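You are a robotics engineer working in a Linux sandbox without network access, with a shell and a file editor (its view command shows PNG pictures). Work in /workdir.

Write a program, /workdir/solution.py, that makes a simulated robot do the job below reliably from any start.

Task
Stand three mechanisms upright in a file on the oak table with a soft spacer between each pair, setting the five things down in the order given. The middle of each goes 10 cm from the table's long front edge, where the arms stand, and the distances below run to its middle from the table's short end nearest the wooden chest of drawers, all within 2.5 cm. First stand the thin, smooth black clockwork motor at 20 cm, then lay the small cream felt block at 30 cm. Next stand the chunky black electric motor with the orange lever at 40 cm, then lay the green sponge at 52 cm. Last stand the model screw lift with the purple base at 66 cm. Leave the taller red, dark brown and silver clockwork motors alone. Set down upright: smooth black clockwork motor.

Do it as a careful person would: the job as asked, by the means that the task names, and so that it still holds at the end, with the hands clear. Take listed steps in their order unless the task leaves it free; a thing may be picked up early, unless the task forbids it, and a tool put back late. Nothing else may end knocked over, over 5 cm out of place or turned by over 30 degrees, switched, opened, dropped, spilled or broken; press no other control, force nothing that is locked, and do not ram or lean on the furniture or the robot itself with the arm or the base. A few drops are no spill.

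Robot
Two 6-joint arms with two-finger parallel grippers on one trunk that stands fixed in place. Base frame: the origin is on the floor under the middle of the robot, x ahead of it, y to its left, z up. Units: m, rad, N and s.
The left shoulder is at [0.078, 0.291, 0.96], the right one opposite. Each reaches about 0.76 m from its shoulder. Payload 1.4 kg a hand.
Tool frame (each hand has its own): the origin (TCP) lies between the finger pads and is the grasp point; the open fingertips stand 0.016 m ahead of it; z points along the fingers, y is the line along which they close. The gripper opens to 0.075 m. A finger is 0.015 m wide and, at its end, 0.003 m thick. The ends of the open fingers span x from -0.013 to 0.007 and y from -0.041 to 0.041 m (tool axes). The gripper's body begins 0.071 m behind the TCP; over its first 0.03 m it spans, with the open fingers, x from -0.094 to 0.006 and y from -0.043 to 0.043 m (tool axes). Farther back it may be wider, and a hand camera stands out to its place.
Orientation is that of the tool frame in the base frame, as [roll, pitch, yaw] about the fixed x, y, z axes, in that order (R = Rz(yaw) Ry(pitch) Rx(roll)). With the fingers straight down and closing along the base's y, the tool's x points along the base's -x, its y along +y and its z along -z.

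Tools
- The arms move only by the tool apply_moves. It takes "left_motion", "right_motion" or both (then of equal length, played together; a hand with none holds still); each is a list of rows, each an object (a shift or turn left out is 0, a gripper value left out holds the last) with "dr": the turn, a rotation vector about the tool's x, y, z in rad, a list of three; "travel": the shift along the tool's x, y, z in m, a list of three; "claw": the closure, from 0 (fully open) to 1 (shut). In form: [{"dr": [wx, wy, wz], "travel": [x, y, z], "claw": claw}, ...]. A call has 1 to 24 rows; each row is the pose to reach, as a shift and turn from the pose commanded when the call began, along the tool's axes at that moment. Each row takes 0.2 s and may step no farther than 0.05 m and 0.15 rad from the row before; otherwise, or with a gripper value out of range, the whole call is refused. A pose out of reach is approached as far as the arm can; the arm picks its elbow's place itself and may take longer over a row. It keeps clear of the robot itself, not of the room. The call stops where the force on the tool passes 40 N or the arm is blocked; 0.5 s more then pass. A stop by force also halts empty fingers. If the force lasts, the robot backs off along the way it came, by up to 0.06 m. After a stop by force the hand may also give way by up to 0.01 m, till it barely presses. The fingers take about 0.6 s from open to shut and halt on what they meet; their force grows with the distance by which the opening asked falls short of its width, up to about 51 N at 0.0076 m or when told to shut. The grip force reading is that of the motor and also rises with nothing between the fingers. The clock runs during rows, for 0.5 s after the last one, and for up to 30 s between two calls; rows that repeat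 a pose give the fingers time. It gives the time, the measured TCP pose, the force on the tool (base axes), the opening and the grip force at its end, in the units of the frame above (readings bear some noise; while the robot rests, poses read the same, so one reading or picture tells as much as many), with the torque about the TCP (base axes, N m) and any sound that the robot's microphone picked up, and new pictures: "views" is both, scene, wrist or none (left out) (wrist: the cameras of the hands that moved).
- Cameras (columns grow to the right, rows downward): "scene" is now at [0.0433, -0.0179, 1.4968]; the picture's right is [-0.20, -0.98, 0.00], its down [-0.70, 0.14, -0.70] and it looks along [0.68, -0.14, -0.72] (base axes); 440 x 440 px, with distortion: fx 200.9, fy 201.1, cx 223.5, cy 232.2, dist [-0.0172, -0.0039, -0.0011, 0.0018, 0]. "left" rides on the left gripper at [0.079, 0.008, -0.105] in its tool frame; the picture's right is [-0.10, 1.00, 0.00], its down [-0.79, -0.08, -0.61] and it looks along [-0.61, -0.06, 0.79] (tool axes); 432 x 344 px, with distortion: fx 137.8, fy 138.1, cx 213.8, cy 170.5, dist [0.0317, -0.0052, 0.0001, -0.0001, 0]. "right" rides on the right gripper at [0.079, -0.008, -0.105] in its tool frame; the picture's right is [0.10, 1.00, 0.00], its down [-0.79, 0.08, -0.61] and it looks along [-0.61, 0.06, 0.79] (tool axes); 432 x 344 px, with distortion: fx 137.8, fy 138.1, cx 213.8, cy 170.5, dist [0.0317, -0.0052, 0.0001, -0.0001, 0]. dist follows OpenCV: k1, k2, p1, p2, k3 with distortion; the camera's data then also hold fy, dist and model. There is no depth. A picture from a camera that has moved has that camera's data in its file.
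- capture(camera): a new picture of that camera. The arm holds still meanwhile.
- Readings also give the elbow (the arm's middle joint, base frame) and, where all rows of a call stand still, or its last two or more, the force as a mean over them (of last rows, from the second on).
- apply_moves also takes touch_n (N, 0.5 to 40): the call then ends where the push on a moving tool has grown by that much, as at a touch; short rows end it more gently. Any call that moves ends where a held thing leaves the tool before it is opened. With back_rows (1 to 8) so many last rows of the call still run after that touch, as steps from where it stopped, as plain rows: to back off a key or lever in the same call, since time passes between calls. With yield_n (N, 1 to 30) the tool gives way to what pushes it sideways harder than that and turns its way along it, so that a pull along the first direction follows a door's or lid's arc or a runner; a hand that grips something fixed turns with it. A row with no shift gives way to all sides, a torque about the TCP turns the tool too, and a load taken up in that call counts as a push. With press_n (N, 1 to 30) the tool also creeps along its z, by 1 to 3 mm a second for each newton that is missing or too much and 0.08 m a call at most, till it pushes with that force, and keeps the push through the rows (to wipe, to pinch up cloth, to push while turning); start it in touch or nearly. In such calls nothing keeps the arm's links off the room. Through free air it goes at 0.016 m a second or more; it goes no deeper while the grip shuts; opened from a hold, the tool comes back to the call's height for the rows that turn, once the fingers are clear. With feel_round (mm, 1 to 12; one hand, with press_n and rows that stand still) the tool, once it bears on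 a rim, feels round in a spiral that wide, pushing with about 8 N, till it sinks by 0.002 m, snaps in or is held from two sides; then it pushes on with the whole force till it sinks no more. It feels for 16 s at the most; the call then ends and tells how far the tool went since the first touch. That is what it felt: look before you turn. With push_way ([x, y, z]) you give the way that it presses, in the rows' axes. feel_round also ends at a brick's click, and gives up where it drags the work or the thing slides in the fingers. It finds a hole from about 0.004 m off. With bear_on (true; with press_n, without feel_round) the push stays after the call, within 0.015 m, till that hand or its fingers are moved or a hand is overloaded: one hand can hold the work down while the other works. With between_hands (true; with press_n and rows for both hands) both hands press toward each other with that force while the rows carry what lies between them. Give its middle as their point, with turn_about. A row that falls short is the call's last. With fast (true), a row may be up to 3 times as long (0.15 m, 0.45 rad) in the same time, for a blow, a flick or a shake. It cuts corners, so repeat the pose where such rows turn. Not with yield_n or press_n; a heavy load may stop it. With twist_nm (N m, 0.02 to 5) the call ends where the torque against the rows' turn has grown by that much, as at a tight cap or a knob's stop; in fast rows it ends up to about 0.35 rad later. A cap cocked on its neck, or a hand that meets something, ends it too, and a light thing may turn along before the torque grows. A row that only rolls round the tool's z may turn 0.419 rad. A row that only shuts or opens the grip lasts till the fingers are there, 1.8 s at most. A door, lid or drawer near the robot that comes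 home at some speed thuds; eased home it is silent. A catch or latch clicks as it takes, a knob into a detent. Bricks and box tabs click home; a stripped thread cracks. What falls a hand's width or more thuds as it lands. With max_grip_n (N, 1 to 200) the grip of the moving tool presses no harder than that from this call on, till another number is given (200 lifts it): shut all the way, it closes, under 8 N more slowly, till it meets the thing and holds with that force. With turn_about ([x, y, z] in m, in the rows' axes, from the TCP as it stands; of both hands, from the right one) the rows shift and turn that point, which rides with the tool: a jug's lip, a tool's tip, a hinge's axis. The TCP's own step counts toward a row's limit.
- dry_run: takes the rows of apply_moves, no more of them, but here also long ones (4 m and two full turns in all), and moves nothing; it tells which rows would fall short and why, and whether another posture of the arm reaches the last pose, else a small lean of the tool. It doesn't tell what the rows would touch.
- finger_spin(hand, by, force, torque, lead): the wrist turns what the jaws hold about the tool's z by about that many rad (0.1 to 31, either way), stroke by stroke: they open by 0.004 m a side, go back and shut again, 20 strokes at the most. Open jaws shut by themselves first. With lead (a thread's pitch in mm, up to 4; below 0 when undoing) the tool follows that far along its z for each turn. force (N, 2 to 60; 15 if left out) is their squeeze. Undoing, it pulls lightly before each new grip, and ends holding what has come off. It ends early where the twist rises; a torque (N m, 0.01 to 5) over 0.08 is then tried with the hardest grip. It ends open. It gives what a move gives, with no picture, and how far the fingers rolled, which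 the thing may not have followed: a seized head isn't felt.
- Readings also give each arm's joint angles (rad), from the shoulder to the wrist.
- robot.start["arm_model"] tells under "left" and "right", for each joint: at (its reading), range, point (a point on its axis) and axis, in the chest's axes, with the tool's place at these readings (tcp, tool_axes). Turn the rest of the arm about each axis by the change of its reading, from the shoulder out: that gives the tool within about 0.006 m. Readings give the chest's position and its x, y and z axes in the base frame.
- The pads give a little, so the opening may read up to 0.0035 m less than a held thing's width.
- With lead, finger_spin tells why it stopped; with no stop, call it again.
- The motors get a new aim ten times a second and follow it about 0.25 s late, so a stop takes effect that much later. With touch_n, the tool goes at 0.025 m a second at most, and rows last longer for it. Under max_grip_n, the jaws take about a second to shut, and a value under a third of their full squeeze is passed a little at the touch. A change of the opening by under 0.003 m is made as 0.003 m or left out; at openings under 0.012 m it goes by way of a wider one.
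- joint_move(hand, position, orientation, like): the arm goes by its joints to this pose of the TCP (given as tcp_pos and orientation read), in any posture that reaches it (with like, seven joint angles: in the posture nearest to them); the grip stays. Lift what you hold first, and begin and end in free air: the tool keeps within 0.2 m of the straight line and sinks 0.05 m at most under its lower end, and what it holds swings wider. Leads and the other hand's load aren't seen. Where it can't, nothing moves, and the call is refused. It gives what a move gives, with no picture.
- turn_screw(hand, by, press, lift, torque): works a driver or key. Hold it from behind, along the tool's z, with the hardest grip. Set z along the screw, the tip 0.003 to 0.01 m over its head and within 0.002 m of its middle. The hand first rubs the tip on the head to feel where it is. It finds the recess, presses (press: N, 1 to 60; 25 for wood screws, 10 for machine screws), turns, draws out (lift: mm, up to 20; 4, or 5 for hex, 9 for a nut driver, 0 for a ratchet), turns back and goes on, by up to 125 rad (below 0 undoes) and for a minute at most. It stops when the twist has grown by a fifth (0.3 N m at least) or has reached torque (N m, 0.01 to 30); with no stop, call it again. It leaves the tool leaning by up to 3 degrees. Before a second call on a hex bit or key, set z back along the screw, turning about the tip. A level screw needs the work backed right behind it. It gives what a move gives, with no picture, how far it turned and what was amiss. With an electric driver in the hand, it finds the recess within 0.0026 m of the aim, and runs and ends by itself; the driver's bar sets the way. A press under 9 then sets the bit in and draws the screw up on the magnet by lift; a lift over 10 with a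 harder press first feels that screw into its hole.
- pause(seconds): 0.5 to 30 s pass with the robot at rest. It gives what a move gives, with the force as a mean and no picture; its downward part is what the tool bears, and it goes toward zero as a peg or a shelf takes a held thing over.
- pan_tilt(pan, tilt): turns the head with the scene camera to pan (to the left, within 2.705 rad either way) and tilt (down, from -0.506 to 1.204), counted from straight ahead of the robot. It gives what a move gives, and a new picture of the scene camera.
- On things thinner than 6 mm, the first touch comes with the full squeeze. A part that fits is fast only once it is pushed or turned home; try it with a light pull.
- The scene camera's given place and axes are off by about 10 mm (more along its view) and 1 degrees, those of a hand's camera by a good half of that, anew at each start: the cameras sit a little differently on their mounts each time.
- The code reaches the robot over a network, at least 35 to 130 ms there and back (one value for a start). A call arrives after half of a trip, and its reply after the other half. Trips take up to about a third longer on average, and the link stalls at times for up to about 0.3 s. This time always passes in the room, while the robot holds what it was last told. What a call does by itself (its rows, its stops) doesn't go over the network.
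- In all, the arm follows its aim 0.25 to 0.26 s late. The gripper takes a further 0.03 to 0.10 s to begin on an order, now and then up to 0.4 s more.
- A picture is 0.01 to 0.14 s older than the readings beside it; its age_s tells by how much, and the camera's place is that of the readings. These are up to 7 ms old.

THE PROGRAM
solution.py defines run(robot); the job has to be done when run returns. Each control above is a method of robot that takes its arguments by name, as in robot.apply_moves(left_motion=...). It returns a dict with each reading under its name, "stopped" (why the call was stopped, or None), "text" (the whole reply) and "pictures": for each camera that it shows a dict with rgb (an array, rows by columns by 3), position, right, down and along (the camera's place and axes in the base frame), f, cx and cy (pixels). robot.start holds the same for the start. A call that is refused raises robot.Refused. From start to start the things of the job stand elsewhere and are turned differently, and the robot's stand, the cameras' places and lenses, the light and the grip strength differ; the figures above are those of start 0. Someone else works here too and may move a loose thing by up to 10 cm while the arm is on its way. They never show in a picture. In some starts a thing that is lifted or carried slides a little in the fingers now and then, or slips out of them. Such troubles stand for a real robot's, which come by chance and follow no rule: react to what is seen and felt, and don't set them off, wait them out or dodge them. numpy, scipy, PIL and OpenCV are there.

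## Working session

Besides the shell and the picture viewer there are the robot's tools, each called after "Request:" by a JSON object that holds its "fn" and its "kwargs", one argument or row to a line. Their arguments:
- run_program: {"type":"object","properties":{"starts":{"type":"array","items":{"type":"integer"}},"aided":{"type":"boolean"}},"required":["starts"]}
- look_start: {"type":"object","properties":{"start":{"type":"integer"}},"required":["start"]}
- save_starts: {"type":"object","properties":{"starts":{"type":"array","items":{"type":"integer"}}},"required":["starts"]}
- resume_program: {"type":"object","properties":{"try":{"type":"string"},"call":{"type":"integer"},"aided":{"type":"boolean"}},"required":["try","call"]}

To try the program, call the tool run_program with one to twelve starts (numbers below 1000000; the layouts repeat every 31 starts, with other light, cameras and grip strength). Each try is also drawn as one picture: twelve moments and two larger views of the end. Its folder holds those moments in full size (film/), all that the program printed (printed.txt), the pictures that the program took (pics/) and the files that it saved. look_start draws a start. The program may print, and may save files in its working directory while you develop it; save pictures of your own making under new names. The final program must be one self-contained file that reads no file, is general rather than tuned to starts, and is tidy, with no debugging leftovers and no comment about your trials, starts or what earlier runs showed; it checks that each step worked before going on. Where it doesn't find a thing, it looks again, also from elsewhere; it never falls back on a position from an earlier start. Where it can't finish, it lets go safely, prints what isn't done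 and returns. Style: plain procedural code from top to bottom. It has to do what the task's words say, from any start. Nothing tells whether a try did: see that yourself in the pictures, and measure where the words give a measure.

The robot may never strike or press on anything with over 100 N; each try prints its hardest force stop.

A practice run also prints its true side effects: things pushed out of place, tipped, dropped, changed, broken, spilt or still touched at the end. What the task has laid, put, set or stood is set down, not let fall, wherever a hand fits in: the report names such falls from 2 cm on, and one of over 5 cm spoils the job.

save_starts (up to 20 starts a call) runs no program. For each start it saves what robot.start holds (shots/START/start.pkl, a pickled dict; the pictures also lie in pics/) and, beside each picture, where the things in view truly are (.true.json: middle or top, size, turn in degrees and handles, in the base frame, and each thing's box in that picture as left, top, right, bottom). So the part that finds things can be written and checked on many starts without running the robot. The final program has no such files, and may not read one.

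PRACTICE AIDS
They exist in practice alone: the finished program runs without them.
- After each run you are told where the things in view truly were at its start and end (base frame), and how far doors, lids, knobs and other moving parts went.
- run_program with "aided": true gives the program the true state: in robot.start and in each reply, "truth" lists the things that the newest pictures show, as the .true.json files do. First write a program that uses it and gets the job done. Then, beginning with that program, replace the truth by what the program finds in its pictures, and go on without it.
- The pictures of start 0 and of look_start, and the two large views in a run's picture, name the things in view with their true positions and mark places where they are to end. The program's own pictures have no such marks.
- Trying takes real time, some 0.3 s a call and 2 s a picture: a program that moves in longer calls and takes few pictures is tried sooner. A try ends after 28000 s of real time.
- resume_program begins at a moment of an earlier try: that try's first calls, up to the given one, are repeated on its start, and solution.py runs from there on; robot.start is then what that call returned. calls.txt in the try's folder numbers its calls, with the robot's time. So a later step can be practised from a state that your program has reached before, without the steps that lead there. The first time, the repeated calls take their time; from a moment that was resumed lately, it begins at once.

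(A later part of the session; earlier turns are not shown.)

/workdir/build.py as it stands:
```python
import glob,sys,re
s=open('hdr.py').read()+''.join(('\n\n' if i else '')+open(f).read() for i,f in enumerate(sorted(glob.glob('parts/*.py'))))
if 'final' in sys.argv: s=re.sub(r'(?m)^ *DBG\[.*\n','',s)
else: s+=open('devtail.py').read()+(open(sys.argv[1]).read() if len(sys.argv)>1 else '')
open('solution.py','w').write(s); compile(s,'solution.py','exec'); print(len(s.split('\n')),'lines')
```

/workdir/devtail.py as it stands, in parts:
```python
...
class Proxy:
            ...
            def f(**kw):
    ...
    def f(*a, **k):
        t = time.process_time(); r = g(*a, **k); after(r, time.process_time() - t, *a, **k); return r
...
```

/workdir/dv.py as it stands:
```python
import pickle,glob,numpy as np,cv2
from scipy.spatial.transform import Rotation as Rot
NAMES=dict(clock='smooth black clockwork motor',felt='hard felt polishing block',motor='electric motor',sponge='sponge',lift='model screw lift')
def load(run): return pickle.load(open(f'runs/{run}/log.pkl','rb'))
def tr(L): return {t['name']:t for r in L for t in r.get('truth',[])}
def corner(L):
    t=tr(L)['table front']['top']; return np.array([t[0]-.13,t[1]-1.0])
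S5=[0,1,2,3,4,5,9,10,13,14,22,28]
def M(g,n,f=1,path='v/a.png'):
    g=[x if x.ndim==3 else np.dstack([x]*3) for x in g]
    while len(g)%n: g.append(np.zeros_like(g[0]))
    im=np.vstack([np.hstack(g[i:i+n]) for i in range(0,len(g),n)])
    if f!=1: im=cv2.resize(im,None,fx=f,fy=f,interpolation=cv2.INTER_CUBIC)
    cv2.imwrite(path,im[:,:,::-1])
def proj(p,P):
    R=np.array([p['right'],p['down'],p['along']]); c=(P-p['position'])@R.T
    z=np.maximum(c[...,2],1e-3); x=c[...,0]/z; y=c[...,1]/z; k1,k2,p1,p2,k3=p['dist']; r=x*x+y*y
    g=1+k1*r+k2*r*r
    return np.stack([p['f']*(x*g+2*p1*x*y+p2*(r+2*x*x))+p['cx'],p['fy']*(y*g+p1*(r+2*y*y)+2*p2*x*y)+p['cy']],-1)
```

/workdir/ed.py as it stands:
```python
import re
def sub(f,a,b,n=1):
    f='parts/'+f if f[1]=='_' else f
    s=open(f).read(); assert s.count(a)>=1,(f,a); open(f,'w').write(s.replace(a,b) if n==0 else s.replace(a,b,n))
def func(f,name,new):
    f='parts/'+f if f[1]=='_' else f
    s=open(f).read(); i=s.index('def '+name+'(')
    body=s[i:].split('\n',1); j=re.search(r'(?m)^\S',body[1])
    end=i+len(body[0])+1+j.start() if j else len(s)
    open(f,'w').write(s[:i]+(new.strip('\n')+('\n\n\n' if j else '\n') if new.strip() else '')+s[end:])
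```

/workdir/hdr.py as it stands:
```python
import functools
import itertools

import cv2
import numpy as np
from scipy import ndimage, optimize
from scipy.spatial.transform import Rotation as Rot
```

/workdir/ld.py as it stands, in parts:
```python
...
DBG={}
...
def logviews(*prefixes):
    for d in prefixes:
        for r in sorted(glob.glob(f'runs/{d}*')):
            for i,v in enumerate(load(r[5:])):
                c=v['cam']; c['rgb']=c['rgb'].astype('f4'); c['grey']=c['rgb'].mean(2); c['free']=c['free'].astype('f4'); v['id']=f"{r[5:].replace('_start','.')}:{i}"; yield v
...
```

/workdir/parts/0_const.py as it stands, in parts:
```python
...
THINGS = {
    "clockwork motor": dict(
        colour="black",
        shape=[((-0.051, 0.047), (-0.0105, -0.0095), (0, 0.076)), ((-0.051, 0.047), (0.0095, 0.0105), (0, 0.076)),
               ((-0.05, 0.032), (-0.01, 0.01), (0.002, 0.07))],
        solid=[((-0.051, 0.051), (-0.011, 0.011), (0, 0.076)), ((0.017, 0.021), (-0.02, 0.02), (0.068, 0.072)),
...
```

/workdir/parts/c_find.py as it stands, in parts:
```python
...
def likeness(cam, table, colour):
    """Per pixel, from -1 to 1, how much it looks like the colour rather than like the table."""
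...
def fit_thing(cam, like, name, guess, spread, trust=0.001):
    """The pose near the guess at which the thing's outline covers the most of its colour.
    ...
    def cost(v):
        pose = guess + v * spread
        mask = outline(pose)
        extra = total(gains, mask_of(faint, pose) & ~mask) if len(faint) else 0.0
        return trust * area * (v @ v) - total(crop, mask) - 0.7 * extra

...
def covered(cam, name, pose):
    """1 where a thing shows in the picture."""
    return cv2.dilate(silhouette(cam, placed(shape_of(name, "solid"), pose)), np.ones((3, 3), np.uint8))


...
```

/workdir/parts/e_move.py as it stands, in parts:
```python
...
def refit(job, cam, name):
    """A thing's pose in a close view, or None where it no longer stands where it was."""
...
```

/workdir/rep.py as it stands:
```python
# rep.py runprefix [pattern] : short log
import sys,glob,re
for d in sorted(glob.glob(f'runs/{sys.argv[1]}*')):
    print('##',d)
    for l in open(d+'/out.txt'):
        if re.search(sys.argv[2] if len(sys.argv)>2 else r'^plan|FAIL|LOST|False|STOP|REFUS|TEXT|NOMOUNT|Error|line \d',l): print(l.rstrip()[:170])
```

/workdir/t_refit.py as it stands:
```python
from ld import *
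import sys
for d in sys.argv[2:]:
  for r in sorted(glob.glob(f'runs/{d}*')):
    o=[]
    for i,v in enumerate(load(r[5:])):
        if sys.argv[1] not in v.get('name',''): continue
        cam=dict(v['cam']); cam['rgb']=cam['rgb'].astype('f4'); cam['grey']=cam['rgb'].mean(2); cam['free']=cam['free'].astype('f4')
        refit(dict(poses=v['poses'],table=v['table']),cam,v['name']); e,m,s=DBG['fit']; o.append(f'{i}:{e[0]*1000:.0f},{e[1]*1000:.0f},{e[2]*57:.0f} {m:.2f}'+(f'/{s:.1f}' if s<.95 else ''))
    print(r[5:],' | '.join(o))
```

Request:
{"fn": "run_program", "kwargs": {
  "starts": [100,16,35,38,7,10]
}}

```text
start 100: the program ran to its end; ended at 286 s after 185 calls; force stops 0; side effects: none; picture: runs/023_start100/film.png
truly, at the start (base frame, m): smooth black clockwork motor middle [0.546, -0.209, 0.798], turned 1.0 degrees; table front top [0.46, 0.6, 0.76], turned -90.0 degrees; hard felt polishing block middle [0.474, -0.021, 0.771], turned 81.0 degrees; electric motor middle [0.545, 0.149, 0.792], turned 0.0 degrees; sponge middle [0.566, -0.144, 0.776]; model screw lift middle [0.675, 0.362, 0.831], turned -90.0 degrees; lift screw crank middle [0.712, 0.348, 0.878], turned to -0.0 degrees (shut 0.0, open 2160.0); smooth black clockwork motor drive shaft middle [0.565, -0.21, 0.83], turned to 0.0 degrees (shut 0.0, open 360.0); lift platform middle [0.688, 0.362, 0.781], slid to -0.0 (shut 0.0, open 0.049)
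truly, at the end (base frame, m): smooth black clockwork motor middle [0.422, -0.199, 0.798], turned 0.0 degrees; table front top [0.46, 0.6, 0.76], turned -90.0 degrees; hard felt polishing block middle [0.433, -0.097, 0.771], turned 90.0 degrees; electric motor middle [0.436, 0.003, 0.792], turned 1.0 degrees; sponge middle [0.434, 0.122, 0.776]; model screw lift middle [0.435, 0.26, 0.831], turned -88.0 degrees
truly, parts that move: lift screw crank turns from 0 (shut) to 2160 (open) degrees: -0 at the start, -0 to -0 on the way, -0 at the end; smooth black clockwork motor drive shaft turns from 0 (shut) to 360 (open) degrees: 0 at the start, 0 to 0 on the way, 0 at the end; lift platform slides from 0 (shut) to 49 (open) mm: -0 at the start, -0 to -0 on the way, -0 at the end; electric motor shaft turns from 0 (shut) to 360 (open) degrees: 0 at the start, 0 to 0 on the way, -0 at the end; kitchen scale tare button slides from 0 (shut) to 2 (open) mm: -0 at the start, -0 to -0 on the way, -0 at the end; electric motor reversing lever turns from 0 (shut) to 28 (open) degrees: 0 at the start, 0 to 0 on the way, 0 at the end; smooth black motor brake lever turns from 0 (shut) to -22 (open) degrees: 0 at the start, 0 to 0 on the way, 0 at the end; nickel motor reversing lever turns from 0 (shut) to 24 (open) degrees: -0 at the start, -0 to -0 on the way, -0 at the end
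All five things are in their places.

start 16: the program ran to its end; ended at 300 s after 193 calls; force stops 0; side effects: none; picture: runs/023_start16/film.png
truly, at the start (base frame, m): smooth black clockwork motor middle [0.508, -0.19, 0.798], turned 0.0 degrees; table front top [0.46, 0.6, 0.76], turned -90.0 degrees; hard felt polishing block middle [0.544, -0.085, 0.771], turned 89.0 degrees; electric motor middle [0.544, 0.13, 0.792], turned 0.0 degrees; sponge middle [0.634, -0.07, 0.776]; model screw lift middle [0.681, 0.295, 0.831], turned -90.0 degrees; electric motor shaft middle [0.516, 0.117, 0.792], turned to 0.0 degrees (shut 0.0, open 360.0); smooth black clockwork motor drive shaft middle [0.527, -0.191, 0.83], turned to 0.0 degrees (shut 0.0, open 360.0); lift screw crank middle [0.718, 0.281, 0.878], turned to -0.0 degrees (shut 0.0, open 2160.0)
truly, at the end (base frame, m): smooth black clockwork motor middle [0.424, -0.202, 0.798], turned 0.0 degrees; table front top [0.46, 0.6, 0.76], turned -90.0 degrees; hard felt polishing block middle [0.431, -0.103, 0.771], turned 91.0 degrees; electric motor middle [0.431, 0.012, 0.792], turned 0.0 degrees; sponge middle [0.438, 0.114, 0.776]; model screw lift middle [0.431, 0.258, 0.831], turned -88.0 degrees
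truly, parts that move: electric motor shaft turns from 0 (shut) to 360 (open) degrees: 0 at the start, 0 to 0 on the way, -0 at the end; smooth black clockwork motor drive shaft turns from 0 (shut) to 360 (open) degrees: 0 at the start, 0 to 0 on the way, 0 at the end; lift screw crank turns from 0 (shut) to 2160 (open) degrees: -0 at the start, -0 to -0 on the way, -0 at the end; lift platform slides from 0 (shut) to 49 (open) mm: -0 at the start, -0 to -0 on the way, -0 at the end; kitchen scale tare button slides from 0 (shut) to 2 (open) mm: -0 at the start, -0 to -0 on the way, -0 at the end; electric motor reversing lever turns from 0 (shut) to 28 (open) degrees: 0 at the start, 0 to 0 on the way, 0 at the end; smooth black motor brake lever turns from 0 (shut) to -22 (open) degrees: 0 at the start, 0 to 0 on the way, 0 at the end; smooth black motor reversing lever turns from 0 (shut) to -20 (open) degrees: 0 at the start, 0 to 0 on the way, 0 at the end
All five things are in their places.

start 35: the program ran to its end; ended at 284 s after 185 calls; force stops 0; side effects: none; picture: runs/023_start35/film.png
truly, at the start (base frame, m): smooth black clockwork motor middle [0.493, -0.161, 0.798], turned 0.0 degrees; table front top [0.46, 0.6, 0.76], turned -90.0 degrees; hard felt polishing block middle [0.459, 0.04, 0.771], turned -64.0 degrees; electric motor middle [0.519, 0.154, 0.792], turned 0.0 degrees; sponge middle [0.601, 0.043, 0.776]; model screw lift middle [0.617, 0.314, 0.831], turned -90.0 degrees; electric motor shaft middle [0.491, 0.141, 0.792], turned to 0.0 degrees (shut 0.0, open 360.0); smooth black clockwork motor drive shaft middle [0.512, -0.162, 0.83], turned to 0.0 degrees (shut 0.0, open 360.0); lift screw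 crank middle [0.654, 0.3, 0.878], turned to -0.0 degrees (shut 0.0, open 2160.0); lift platform middle [0.63, 0.314, 0.781], slid to -0.0 (shut 0.0, open 0.049)
truly, at the end (base frame, m): smooth black clockwork motor middle [0.427, -0.202, 0.798], turned 0.0 degrees; table front top [0.46, 0.6, 0.76], turned -90.0 degrees; hard felt polishing block middle [0.433, -0.101, 0.771], turned -90.0 degrees; electric motor middle [0.431, 0.01, 0.792], turned -1.0 degrees; sponge middle [0.436, 0.123, 0.776]; model screw lift middle [0.43, 0.263, 0.831], turned -92.0 degrees
truly, parts that move: electric motor shaft turns from 0 (shut) to 360 (open) degrees: 0 at the start, 0 to 0 on the way, 0 at the end; smooth black clockwork motor drive shaft turns from 0 (shut) to 360 (open) degrees: 0 at the start, 0 to 0 on the way, 0 at the end; lift screw crank turns from 0 (shut) to 2160 (open) degrees: -0 at the start, -0 to 0.1 on the way, 0 at the end; lift platform slides from 0 (shut) to 49 (open) mm: -0 at the start, -0 to -0 on the way, 0 at the end; kitchen scale tare button slides from 0 (shut) to 2 (open) mm: -0 at the start, -0 to -0 on the way, -0 at the end; electric motor reversing lever turns from 0 (shut) to 28 (open) degrees: 0 at the start, 0 to 0 on the way, 0 at the end; nickel motor reversing lever turns from 0 (shut) to 24 (open) degrees: -0 at the start, -0 to -0 on the way, -0 at the end; nickel motor brake lever turns from 0 (shut) to 20 (open) degrees: -0 at the start, -0 to -0 on the way, -0 at the end
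All five things are in their places.

start 38: the program ran to its end; ended at 285 s after 179 calls; force stops 0; side effects: none; picture: runs/023_start38/film.png
truly, at the start (base frame, m): smooth black clockwork motor middle [0.546, -0.209, 0.798], turned 1.0 degrees; table front top [0.46, 0.6, 0.76], turned -90.0 degrees; hard felt polishing block middle [0.474, -0.021, 0.771], turned 81.0 degrees; electric motor middle [0.545, 0.149, 0.792], turned 0.0 degrees; sponge middle [0.566, -0.144, 0.776]; model screw lift middle [0.675, 0.362, 0.831], turned -90.0 degrees; electric motor shaft middle [0.517, 0.136, 0.792], turned to 0.0 degrees (shut 0.0, open 360.0); lift screw crank middle [0.712, 0.348, 0.878], turned to -0.0 degrees (shut 0.0, open 2160.0); smooth black clockwork motor drive shaft middle [0.565, -0.21, 0.83], turned to 0.0 degrees (shut 0.0, open 360.0); lift platform middle [0.688, 0.362, 0.781], slid to -0.0 (shut 0.0, open 0.049); kitchen scale tare button middle [0.634, -0.34, 0.779], slid to -0.0 (shut 0.0, open 0.002)
truly, at the end (base frame, m): smooth black clockwork motor middle [0.424, -0.199, 0.798], turned -1.0 degrees; table front top [0.46, 0.6, 0.76], turned -90.0 degrees; hard felt polishing block middle [0.434, -0.097, 0.771], turned 90.0 degrees; electric motor middle [0.433, 0.005, 0.792], turned 0.0 degrees; sponge middle [0.43, 0.124, 0.776]; model screw lift middle [0.432, 0.262, 0.831], turned -90.0 degrees
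truly, parts that move: electric motor shaft turns from 0 (shut) to 360 (open) degrees: 0 at the start, 0 to 0 on the way, -0 at the end; lift screw crank turns from 0 (shut) to 2160 (open) degrees: -0 at the start, -0 to -0 on the way, -0 at the end; smooth black clockwork motor drive shaft turns from 0 (shut) to 360 (open) degrees: 0 at the start, 0 to 0 on the way, 0 at the end; lift platform slides from 0 (shut) to 49 (open) mm: -0 at the start, -0 to -0 on the way, -0 at the end; kitchen scale tare button slides from 0 (shut) to 2 (open) mm: -0 at the start, -0 to -0 on the way, -0 at the end; electric motor reversing lever turns from 0 (shut) to 28 (open) degrees: 0 at the start, 0 to 0 on the way, 0 at the end; smooth black motor brake lever turns from 0 (shut) to -22 (open) degrees: 0 at the start, 0 to 0 on the way, 0 at the end; nickel motor reversing lever turns from 0 (shut) to 24 (open) degrees: -0 at the start, -0 to -0 on the way, -0 at the end
All five things are in their places.

start 7: the program ran to its end; ended at 297 s after 189 calls; force stops 0; side effects: none; picture: runs/023_start7/film.png
truly, at the start (base frame, m): smooth black clockwork motor middle [0.546, -0.209, 0.798], turned 1.0 degrees; table front top [0.46, 0.6, 0.76], turned -90.0 degrees; hard felt polishing block middle [0.474, -0.021, 0.771], turned 81.0 degrees; electric motor middle [0.545, 0.149, 0.792], turned 0.0 degrees; sponge middle [0.566, -0.144, 0.776]; model screw lift middle [0.675, 0.362, 0.831], turned -90.0 degrees; electric motor shaft middle [0.517, 0.136, 0.792], turned to 0.0 degrees (shut 0.0, open 360.0); smooth black clockwork motor drive shaft middle [0.565, -0.21, 0.83], turned to 0.0 degrees (shut 0.0, open 360.0)
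truly, at the end (base frame, m): smooth black clockwork motor middle [0.422, -0.2, 0.798], turned 0.0 degrees; table front top [0.46, 0.6, 0.76], turned -90.0 degrees; hard felt polishing block middle [0.434, -0.098, 0.771], turned 89.0 degrees; electric motor middle [0.43, 0.007, 0.792], turned 0.0 degrees; sponge middle [0.432, 0.123, 0.776]; model screw lift middle [0.427, 0.259, 0.831], turned -89.0 degrees
truly, parts that move: electric motor shaft turns from 0 (shut) to 360 (open) degrees: 0 at the start, 0 to 0 on the way, -0 at the end; smooth black clockwork motor drive shaft turns from 0 (shut) to 360 (open) degrees: 0 at the start, 0 to 0 on the way, 0 at the end; lift screw crank turns from 0 (shut) to 2160 (open) degrees: -0 at the start, -0 to 0.2 on the way, 0.2 at the end; lift platform slides from 0 (shut) to 49 (open) mm: -0 at the start, -0 to -0 on the way, 0 at the end; kitchen scale tare button slides from 0 (shut) to 2 (open) mm: -0 at the start, -0 to -0 on the way, -0 at the end; electric motor reversing lever turns from 0 (shut) to 28 (open) degrees: 0 at the start, 0 to 0 on the way, 0 at the end; outer terminal nut turns from 0 (shut) to 360 (open) degrees: -0 at the start, -0 to -0 on the way, -0 at the end; nickel motor reversing lever turns from 0 (shut) to 24 (open) degrees: -0 at the start, -0 to -0 on the way, -0 at the end
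All five things are in their places.

start 10: the program ran to its end; ended at 287 s after 180 calls; force stops 0; side effects: none; picture: runs/023_start10/film.png
truly, at the start (base frame, m): smooth black clockwork motor middle [0.511, -0.248, 0.798], turned 0.0 degrees; table front top [0.46, 0.55, 0.76], turned -90.0 degrees; hard felt polishing block middle [0.461, -0.054, 0.771], turned -148.0 degrees; electric motor middle [0.547, 0.072, 0.792], turned 0.0 degrees; sponge middle [0.638, -0.15, 0.776]; model screw lift middle [0.609, 0.36, 0.831], turned -90.0 degrees; smooth black clockwork motor drive shaft middle [0.53, -0.249, 0.83], turned to 0.0 degrees (shut 0.0, open 360.0); lift screw crank middle [0.646, 0.346, 0.878], turned to -0.0 degrees (shut 0.0, open 2160.0); lift platform middle [0.622, 0.36, 0.781], slid to -0.0 (shut 0.0, open 0.049)
truly, at the end (base frame, m): smooth black clockwork motor middle [0.427, -0.253, 0.798], turned 0.0 degrees; table front top [0.46, 0.55, 0.76], turned -90.0 degrees; hard felt polishing block middle [0.431, -0.151, 0.771], turned -179.0 degrees; electric motor middle [0.433, -0.047, 0.792], turned 0.0 degrees; sponge middle [0.433, 0.069, 0.776]; model screw lift middle [0.445, 0.212, 0.831], turned -90.0 degrees
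truly, parts that move: smooth black clockwork motor drive shaft turns from 0 (shut) to 360 (open) degrees: 0 at the start, 0 to 0 on the way, 0 at the end; lift screw crank turns from 0 (shut) to 2160 (open) degrees: -0 at the start, -0 to -0 on the way, -0 at the end; lift platform slides from 0 (shut) to 49 (open) mm: -0 at the start, -0 to -0 on the way, -0 at the end; kitchen scale tare button slides from 0 (shut) to 2 (open) mm: -0 at the start, -0 to -0 on the way, -0 at the end; electric motor shaft turns from 0 (shut) to 360 (open) degrees: 0 at the start, 0 to 0 on the way, 0 at the end; electric motor reversing lever turns from 0 (shut) to 28 (open) degrees: 0 at the start, 0 to 0 on the way, 0 at the end; speed knob turns from 0 (shut) to 270 (open) degrees: 0 at the start, 0 to 0 on the way, 0 at the end; nickel motor reversing lever turns from 0 (shut) to 24 (open) degrees: -0 at the start, -0 to -0 on the way, -0 at the end
All five things are in their places.
```

```bash
cd /workdir && cp solution.py sol_023.py; python rep.py 023 'FAIL|STOP|REFUS|TEXT|LOST|take .* clock|False|line \d' | cut -c1-150; for s in 100 16; do grep -A16 'take .* clock' runs/023_start$s/out.txt | head -13 | cut -c1-140; done; tail -28 runs/023_start10/out.txt | cut -c1-170
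```

```text
## runs/023_start10
 take c26 clockwork motor True held 0.0234 pad[-27 0 40]
## runs/023_start100
 take c28 clockwork motor True held 0.0235 pad[-29 0 38]
## runs/023_start16
 take c28 clockwork motor True held 0.0236 pad[-27 0 41]
## runs/023_start35
 take c26 clockwork motor True held 0.0235 pad[-26 0 42]
## runs/023_start38
 take c30 clockwork motor True held 0.0235 pad[-27 0 41]
## runs/023_start7
 take c28 clockwork motor True held 0.0234 pad[-30 0 38]
 take c28 clockwork motor True held 0.0235 pad[-29 0 38]
   s33 [522 -211 810] miss[-2 0 -1] trim[18 3 25][0.7 -5.2 0.1] rot[0.0 0.3 0.1] F[ 1  1 -5] w23.5 
   s34 [401 -200 810] miss[3 -1 10] trim[18 3 25][0.7 -5.2 0.1] rot[-0.3 -0.4 0.8] F[ 4  0 -5] w23.5 
   s37 [401 -200 806] miss[-1 -1 -0] trim[15 4 7][0.6 -3.5 -0.5] rot[-0.3 0.1 -0.1] F[ 0 -1 -2] w23.5 
 carry c37 True w 0.0235
   s38 [401 -200 805] miss[-3 -2 -7] trim[0 0 -9][0.0 0.0 0.0] rot[-0.3 0.6 -0.2] F[-2  0  2] w23.5 
   s39 [401 -200 798] miss[-3 -1 -0] trim[0 0 -9][0.0 0.0 0.0] rot[-0.2 0.6 -0.1] F[-2 -1  7] w23.5 
   s40 [398 -201 798] miss[0 -1 0] trim[0 0 -4][0.0 0.0 0.0] rot[-0.3 0.5 -0.2] F[3 1 4] w23.5 
   s43 [401 -200 919] miss[1 0 0] trim[2 1 6][0.3 -0.6 0.1] rot[-0.1 0.0 0.2] F[ 1  0 -3] w38.4 
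   s44 [401 -200 959] miss[2 -0 -0] trim[2 1 6][0.3 -0.6 0.1] rot[-0.1 0.0 0.1] F[ 2  0 -1] w38.4 
   s45 [401 -200 1010] miss[1 0 -0] trim[2 1 6][0.3 -0.6 0.1] rot[-0.2 0.1 0.1] F[-1 -1 -2] w38.4 
survey c48 t70 screw[347 764]-0/0.56 scale[393 115]-0/0.87 spong[233 257]0/0.94 clock[93 201]-0/0.61 elect[215 550]-1/0.74 felt [143 379]82/
plan felt block 1s cost 5 left pad[0 0 21] turn/tilt[-90.0 35.0] open75 h12 stops [('[100 300]', 90)]
 take c28 clockwork motor True held 0.0236 pad[-27 0 41]
   s33 [484 -191 813] miss[-4 -0 -2] trim[16 5 22][1.2 -4.4 0.2] rot[-0.3 1.0 0.2] F[ 2  0 -7] w23.6 
   s34 [404 -200 813] miss[1 0 5] trim[16 5 22][1.2 -4.4 0.2] rot[0.1 0.1 0.4] F[ 7  2 -6] w23.6 
   s37 [404 -200 809] miss[-2 -0 -1] trim[13 3 9][0.7 -3.4 -0.5] rot[-0.0 0.2 -0.2] F[ 0  1 -2] w23.6 
 carry c37 True w 0.0236
   s38 [404 -200 808] miss[-5 -1 -7] trim[0 0 -9][0.0 0.0 0.0] rot[-0.2 0.7 -0.0] F[-1 -2  3] w23.6 
   s39 [404 -200 801] miss[-4 -1 -1] trim[0 0 -9][0.0 0.0 0.0] rot[-0.1 0.4 -0.1] F[-3 -1  8] w23.6 
   s40 [400 -201 800] miss[-0 0 1] trim[0 0 -4][0.0 0.0 0.0] rot[-0.1 0.4 -0.1] F[1 0 5] w23.6 
   s43 [402 -200 920] miss[0 -0 -1] trim[2 1 6][0.3 -0.7 -0.1] rot[-0.1 0.1 0.0] F[ 0  0 -2] w51.3 
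   s44 [402 -200 960] miss[1 0 1] trim[2 1 6][0.3 -0.7 -0.1] rot[-0.1 0.1 0.0] F[ 1 -1 -2] w51.3 
   s45 [402 -200 1010] miss[1 -1 1] trim[2 1 6][0.3 -0.7 -0.1] rot[0.0 -0.0 0.1] F[ 0 -1 -2] w51.3 
survey c48 t72 screw[353 698]-2/0.65 scale[391 115]0/0.87 spong[305 331]-0/0.92 clock[94 199]-1/0.62 elect[214 532]-1/0.75 felt [216 315]83/
plan felt block 0s cost 5 right pad[0 0 21] turn/tilt[-90.0 30.0] open75 h12 stops [('[100 300]', 90)]
  refit sponge d[-1 1][0.5] match 0.90 shown 1.00 
   s141 [423 71 852] miss[-1 -1 -3] trim[1 2 7][0.4 -0.4 0.1] rot[-0.3 0.3 -0.0] F[ 0  0 -2] w74.4 
   s142 [423 71 892] miss[-0 -0 -3] trim[1 2 7][0.4 -0.4 0.1] rot[-0.2 0.2 0.0] F[ 2  2 -1] w74.4 
   s143 [409 56 1010] miss[2 0 4] trim[1 2 7][0.4 -0.4 0.1] rot[0.5 -0.3 0.0] F[-1 -3 -2] w74.4 
survey c146 t233 screw[281 812]-0/0.60 scale[390 115]-1/0.88 spong[104 522]0/0.91 clock[97 198]1/0.72 elect[104 408]-11/0.92 felt [102 301]2/0.62 
plan screw lift 0s cost 7 left pad[38 -30 70] turn/tilt[0.0 68.0] open33 h12 stops [('[100 660]', 0)]
   s149 [590 332 882] miss[2 -1 7] trim[0 0 0][0.0 0.0 0.0] rot[0.3 -0.5 -0.3] F[ 0 -1  2] w33.6 
  view11 c150 left err[1 2 -2][-0.9 0.7 0.0] n144 
  refit screw lift d[-3 2][-0.1] match 0.90 shown 1.00 
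   s152 [589 332 842] miss[0 -1 -0] trim[-1 1 -6][0.2 0.3 0.0] rot[-0.1 -0.2 -0.2] F[0 0 1] w33.6 
  view12 c153 left err[1 1 -2][-1.0 0.6 0.0] n129 
  refit screw lift d[1 0][0.6] match 0.78 shown 1.00 
   s154 [589 333 842] miss[0 -0 -0] trim[-1 1 -6][0.2 0.3 0.0] rot[-0.0 -0.3 -0.5] F[0 0 1] w33.6 
   s157 [616 333 836] miss[2 0 2] trim[3 -1 -2][-0.4 -0.2 -0.0] rot[0.2 -0.4 0.0] F[-2 -1  1] w33.6 
   s158 [649 333 830] miss[-0 0 1] trim[3 -1 -2][-0.4 -0.2 -0.0] rot[-0.2 0.5 0.1] F[-4  1  1] w33.3 
 take c159 screw lift True held 0.0177 pad[38 -30 70]
   s164 [649 333 842] miss[-5 -1 -9] trim[12 -0 34][0.6 -5.1 -0.1] rot[-0.2 1.9 0.0] F[ 3  1 -5] w17.7 
   s165 [468 180 842] miss[10 3 23] trim[12 -0 34][0.6 -5.1 -0.1] rot[1.0 -3.2 0.1] F[ 4  1 -1] w17.7 
   s168 [468 180 838] miss[11 -0 23] trim[1 -3 5][0.1 -1.1 -0.6] rot[-1.0 -4.7 0.9] F[0 2 6] w17.7 
 carry c168 True w 0.0177
   s169 [468 180 862] miss[8 0 1] trim[0 0 -9][0.0 0.0 0.0] rot[-1.1 -2.9 1.0] F[ 2 -1  0] w17.7 
   s170 [468 180 863] miss[8 0 -0] trim[0 0 -13][0.0 0.0 0.0] rot[-1.1 -2.8 1.1] F[0 1 1] w17.7 
   s171 [468 180 863] miss[8 0 -1] trim[0 0 -17][0.0 0.0 0.0] rot[-1.1 -2.9 1.0] F[-2  1  5] w17.7 
   s172 [477 181 862] miss[3 1 2] trim[0 0 -4][0.0 0.0 0.0] rot[-0.7 -1.9 1.1] F[-1  0  0] w17.7 
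   s175 [417 181 870] miss[-1 0 -1] trim[1 -2 4][-0.6 -0.3 -0.2] rot[-0.0 0.4 -0.1] F[ 0 -1 -3] w32.7 
   s176 [417 181 910] miss[-0 -0 -1] trim[1 -2 4][-0.6 -0.3 -0.2] rot[-0.1 0.3 -0.1] F[ 2  2 -2] w32.7 
   s177 [417 181 1010] miss[0 -2 3] trim[1 -2 4][-0.6 -0.3 -0.2] rot[-0.1 -0.3 -0.3] F[-2  1 -2] w32.7 
survey c180 t286 screw[115 665]-0/0.65 scale[390 114]-1/0.88 spong[100 522]2/0.89 clock[96 198]1/0.74 elect[104 408]-11/0.93 felt [101 301]2/0.58 
```

```bash
cd /workdir && for r in runs/020* runs/022* runs/023*; do echo -n "${r:5} "; grep '^survey' $r/out.txt | tail -1 | grep -o 'elect[^ ]* [^ ]*'; done | tr '\n' ';'; cat ss2.py; n=$(python -c "
import pickle;print(len(pickle.load(open('runs/023_start10/scenes.pkl','rb')))-1)"); m=$(python -c "
import pickle;print(len(pickle.load(open('runs/020_start47/scenes.pkl','rb')))-1)"); python ss2.py motor 023.10:$n 020.47:$m 023.10:0
```

```text
020_start100 elect[102 408]-6/0.69;020_start31 elect[101 412]-11/0.77;020_start32 elect[100 401]2/0.77;020_start33 elect[102 406]-9/0.80;020_start47 elect[102 414]-3/0.73;020_start66 elect[102 412]-5/0.72;022_start100 elect[101 406]7/0.71;022_start16 elect[214 532]-1/0.74;022_start35 elect[189 554]-2/0.80;022_start36 elect[102 404]-1/0.62;022_start38 elect[100 410]-5/0.67;022_start54 elect[96 405]-1/0.79;023_start10 elect[104 408]-11/0.93;023_start100 elect[107 405]-7/0.67;023_start16 elect[102 410]10/0.67;023_start35 elect[101 408]8/0.77;023_start38 elect[102 406]-3/0.67;023_start7 elect[101 408]-7/0.81;# ss2.py colour name run:i ... : zoomed crops around the thing's final pose
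from ld import *
import sys
ims=[]; name=LONG[sys.argv[1]]
for a in sys.argv[2:]:
    r,i=a.split(':'); L=pickle.load(open(f"runs/{r.replace('.','_start')}/scenes.pkl",'rb')); i=int(i); v=L[i]
    pose=next(w['poses'][name] for w in L[i:] if name in w['poses'])
    cam=dict(v['cam']); cam['rgb']=cam['rgb'].astype('f4'); cam['grey']=cam['rgb'].mean(2); cam['free']=cam['free'].astype('f4')
    f=4; off=(project(cam,placed([0,0,.02],pose))-[25,22]).astype(int)
    cr=lambda x: cv2.resize(x[off[1]:off[1]+44,off[0]:off[0]+50].astype('u1'),None,fx=f,fy=f,interpolation=cv2.INTER_NEAREST)
    like=likeness(cam,v['table'],THINGS[name]['colour']); a1=cr(cam['rgb']); b=cr(np.dstack([(like+1)*127]*3))
    p,m,s=fit_thing(cam,like,name,pose,np.array([.004,.004,.1])); wire(b,cam,placed(shape_of(name)[:2],p),f,off,(255,0,0)); cv2.putText(a1,f'{a} {m:.2f}',(2,12),0,.45,(0,0,255))
    u=project(cam,placed([0,0,.022],pose)).round().astype(int); ring=np.median(cam['rgb'][u[1]-12:u[1]+13,u[0]-12:u[0]+13].reshape(-1,3),0)
    print(a,cam['rgb'][u[1]-1:u[1]+2,u[0]-1:u[0]+2].mean((0,1)).round(),ring,woodtop(cam,v['table']).round())
    ims.append(np.vstack([a1,b]))
M(ims,6)
023.10:5 [96. 88. 87.] [183. 162. 141.] [253. 226. 171.]
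020.47:8 [79. 70. 61.] [141. 125. 101.] [244. 202. 136.]
023.10:0 [94. 79. 66.] [172. 134.  96.] [252. 219. 166.]
```

View /workdir/v/a.png

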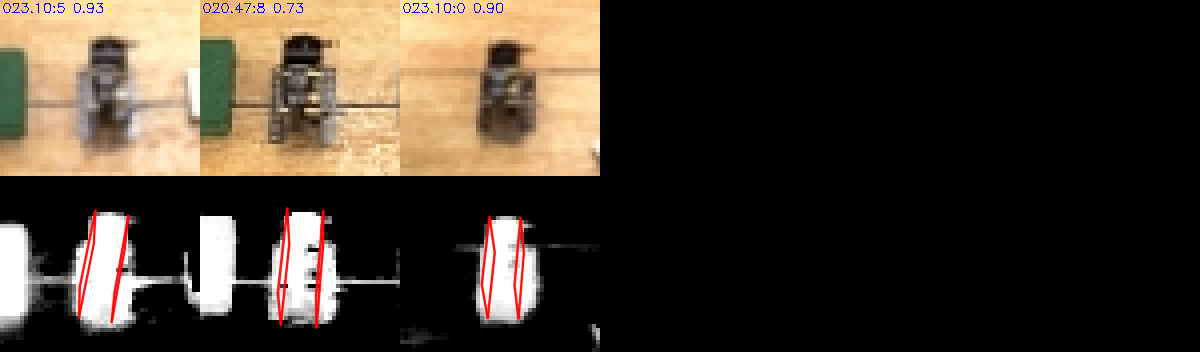

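```bash
cd /workdir && cat > t_mot.py <<'E'
from ld import *
import sys
V=[v for v in logviews('020','023') if v.get('name')=='electric motor']
S=[]
for r in sorted(glob.glob('runs/014*')+glob.glob('runs/016*')+glob.glob('runs/020*')+glob.glob('runs/023*')):
    L=pickle.load(open(r+'/scenes.pkl','rb')); R0=L[0]['cam']['R']; F=[v for v in L if np.abs(v['cam']['R']-R0).max()<.02]
    for v in (F[0],F[-1]):
        cam=dict(v['cam']); cam['rgb']=cam['rgb'].astype('f4'); cam['grey']=cam['rgb'].mean(2); cam['free']=cam['free'].astype('f4')
        like=likeness(cam,v['table'],'black')
        for k,p in v['poses'].items():
            if k!='electric motor': like*=1-covered(cam,k,p)
        S.append((cam,like,v['poses']['electric motor']))
T=THINGS['electric motor']; src=open('parts/c_find.py').read()
for w,fy,fx,hy in ((.7,.031,-.06,.0175),(1,.031,-.06,.0175),(.7,.034,-.06,.0175),(1,.034,-.06,.0175),(1,.034,-.054,.0175),(1,.034,-.06,.0195),(1,.037,-.06,.0195)):
    exec(src.replace('0.7 * extra',f'{w} * extra'))
    T['shape']=[((-0.053, 0.038), (-hy, -hy+.001), (0, 0.064)), ((-0.053, 0.038), (hy-.001, hy), (0, 0.064)),((-0.047, 0.04), (-hy, hy), (0.008, 0.056))]
    T['faint']=[((fx, 0.04), (-fy, fy), (0, 0.002))]
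    E=[]
    for v in V: refit(dict(poses=v['poses'],table=v['table']),v['cam'],v['name']); E.append(np.r_[DBG['fit'][0][:2]*1000,57*(DBG['fit'][0][2]+v['poses'][v['name']][2]),DBG['fit'][1]*10])
    G=[]
    for c,l,p in S:
        q,m,_=fit_thing(c,l,'electric motor',p,np.array([.008,.008,.2])); q,m,_=fit_thing(c,l,'electric motor',q,np.array([.008,.004,.05])); G.append(np.r_[(q-p)[:2]*1000,q[2]*57,m*10])
    G=np.array(G); f=lambda a:str(np.mean(a,0).round(1))+str(np.std(a,0).round(1))
    print(w,fy,fx,hy,'hand',f(E),'start',f(G[::2]),'file',f(G[1::2]))
E
python t_mot.py
```

```text
0.7 0.031 -0.06 0.0175 hand [-1.8 -0.6  0.4  8.5][2.  2.3 2.6 0.3] start [-0.1 -0.  -0.8  8. ][1.2 0.5 0.8 0.5] file [-0.2  0.5 -4.8  7.5][1.5 0.9 5.5 0.6]
1 0.031 -0.06 0.0175 hand [-1.8 -0.6  0.4  8.5][2.  2.3 2.6 0.3] start [0.7 0.2 0.2 8. ][1.3 0.5 0.7 0.5] file [ 0.3 -0.2 -2.8  7.4][1.6 0.9 3.2 0.6]
0.7 0.034 -0.06 0.0175 hand [-1.7 -0.8 -0.3  8.6][2.  2.4 3.2 0.3] start [-0.1  0.1 -0.9  8. ][1.2 0.7 1.5 0.5] file [-0.1  0.7 -5.2  7.4][1.5 1.2 6.3 0.6]
1 0.034 -0.06 0.0175 hand [-1.7 -0.8 -0.3  8.6][2.  2.4 3.2 0.3] start [0.9 0.1 0.9 8. ][1.3 0.5 1.2 0.5] file [ 0.4 -0.2 -2.6  7.5][1.7 1.2 3.9 0.6]
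1 0.034 -0.054 0.0175 hand [-1.7 -0.8 -0.4  8.5][2.5 2.4 3.3 0.3] start [0.5 0.1 1.  8. ][0.9 0.5 1.1 0.5] file [ 0.1 -0.3 -2.4  7.5][1.5 1.2 4.  0.6]
1 0.034 -0.06 0.0195 hand [-1.7 -0.  -0.3  8.2][1.6 2.1 3.1 0.2] start [ 0.2 -1.   2.9  7.9][1.4 0.5 1.4 0.5] file [-0.1 -0.9 -1.3  7.2][1.6 1.4 3.  0.6]
1 0.037 -0.06 0.0195 hand [-1.7 -0.  -0.5  8.2][1.9 2.1 3.2 0.2] start [ 0.4 -1.6  4.6  7.9][1.4 0.6 1.6 0.5] file [-0.1 -1.1 -1.2  7.2][1.6 1.5 3.5 0.6]
```

```bash
cd /workdir && python - <<'E'
from ed import *
sub('c_find.py','- 0.7 * extra','- extra')
E
cat t_surv.py | head -20; time python t_surv.py 020 023 2>&1 | tail -14 | cut -c1-170; python t_refit.py felt 020 023 | cut -c1-120
```

```text
# margins of first survey views in logged runs
from ld import *
import sys,multiprocessing as mp
def one(r):
    L=pickle.load(open(r+'/scenes.pkl','rb')); R0=L[0]['cam']['R']; out=[]
    F=[(i,v) for i,v in enumerate(L) if np.abs(v['cam']['R']-R0).max()<.02]
    for i,v in (F[0],F[len(F)//2],F[-1]):
        cam=dict(v['cam']); cam['rgb']=cam['rgb'].astype('f4'); cam['grey']=cam['rgb'].mean(2); cam['free']=cam['free'].astype('f4')
        P=find_things(cam,v['table'],v['expected'],v.get('pull',.5),{})
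        out.append(f'{i:2d}:'+' '.join(f"{DBG[n]*100:3.0f}"+('!' if n not in P else '*' if n in v['poses'] and np.linalg.norm((P[n]-v['poses'][n])[:2])>.006 else ' ') for n,_ in FILE))
    return f"{r[5:].replace('_start','.'):7s}{len(L)-len(F):2d} "+' | '.join(out)+f' {woodtop(cam,v["table"]).astype(int)}'
rs=[r for d in sys.argv[1:] for r in sorted(glob.glob(f'runs/{d}*')) if os.path.exists(r+'/scenes.pkl')] if 'os' in globals() else [r for d in sys.argv[1:] for r in sorted(glob.glob(f'runs/{d}*'))]
with mp.Pool(2) as p:
    for o in p.map(one,rs): print(o)
020.100 2  0: 83   87   79   93   54  |  6: 63   89   77   93   57  | 10: 62   79   69   97   68  [213 174 112]
020.31  0  0: 61   82   78   85   75  |  3: 69   69   76   85   75  |  5: 69   67   76   95   76  [246 199 136]
020.32  0  0: 49   84   79   93   66  |  3: 52   75   75   92   66  |  5: 54   72   77   95   80  [242 192 127]
020.33  0  0: 64   80   88   90   62  |  3: 71   78   78   89   62  |  5: 72   77   79   97   74  [221 176 117]
020.47  0  0: 56   79   76   91   65  |  4: 55   75   76   90   65  |  8: 58   72   73   95   74  [244 201 135]
020.66  0  0: 53   86   79   91   59  |  3: 58   77   71   92   60  |  5: 59   74   72   94   71  [252 206 135]
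023.10  0  0: 71   66   90   78   62  |  3: 71   63   92   78   60  |  5: 74   58   93   89   65  [253 226 170]
023.100 0  0: 83   87   75   93   56  |  3: 61   84   66   94   56  |  5: 62   82   66   96   67  [214 175 112]
023.16  0  0: 59   86   76   90   66  |  3: 62   80   66   92   65  |  5: 63   77   67   93   69  [248 193 121]
023.35  0  0: 63   92   81   94   60  |  3: 70   85   74   94   60  |  5: 70   83   75   96   71  [232 184 118]
023.38  0  0: 71   89   72   76   79  |  3: 45   87   68   81   77  |  5: 44   81   67   88   82  [252 195 123]
023.7   0  0: 84   81   81   92   59  |  3: 67   80   78   92   58  |  5: 70   74   80   95   66  [249 207 144]
020_start100 10:0,-3,0 0.88 | 11:-1,-1,-0 0.83
020_start31 4:0,1,-0 0.87 | 5:-1,1,0 0.84
020_start32 4:-1,-2,2 0.90 | 5:-1,0,0 0.90
020_start33 4:-1,0,0 0.88 | 5:-1,1,1 0.85
020_start47 4:34,12,1 -0.00/0.4 | 5:23,-24,0 0.25/0.9 | 6:15,-22,2 0.35/0.9 | 7:22,-22,-1 0.37/0.9 | 8:-0,1,2 0.82 | 9:-
020_start66 4:-0,-3,0 0.88 | 5:-2,-0,-1 0.78
023_start10 4:0,-3,1 0.87 | 5:-0,0,1 0.82
023_start100 4:-0,-1,-0 0.84 | 5:-1,-1,-0 0.81
023_start16 4:-2,-0,3 0.88 | 5:-2,0,0 0.83
023_start35 4:1,-0,-0 0.95 | 5:-1,-1,-0 0.88
023_start38 4:-1,-1,-0 0.78 | 5:-1,-0,-0 0.77
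023_start7 4:-0,0,-0 0.85 | 5:-2,-1,1 0.83
real	0m42.274s
user	1m18.090s
sys	0m5.680s
```

```bash
cd /workdir && python build.py
```

```text
1156 lines
```

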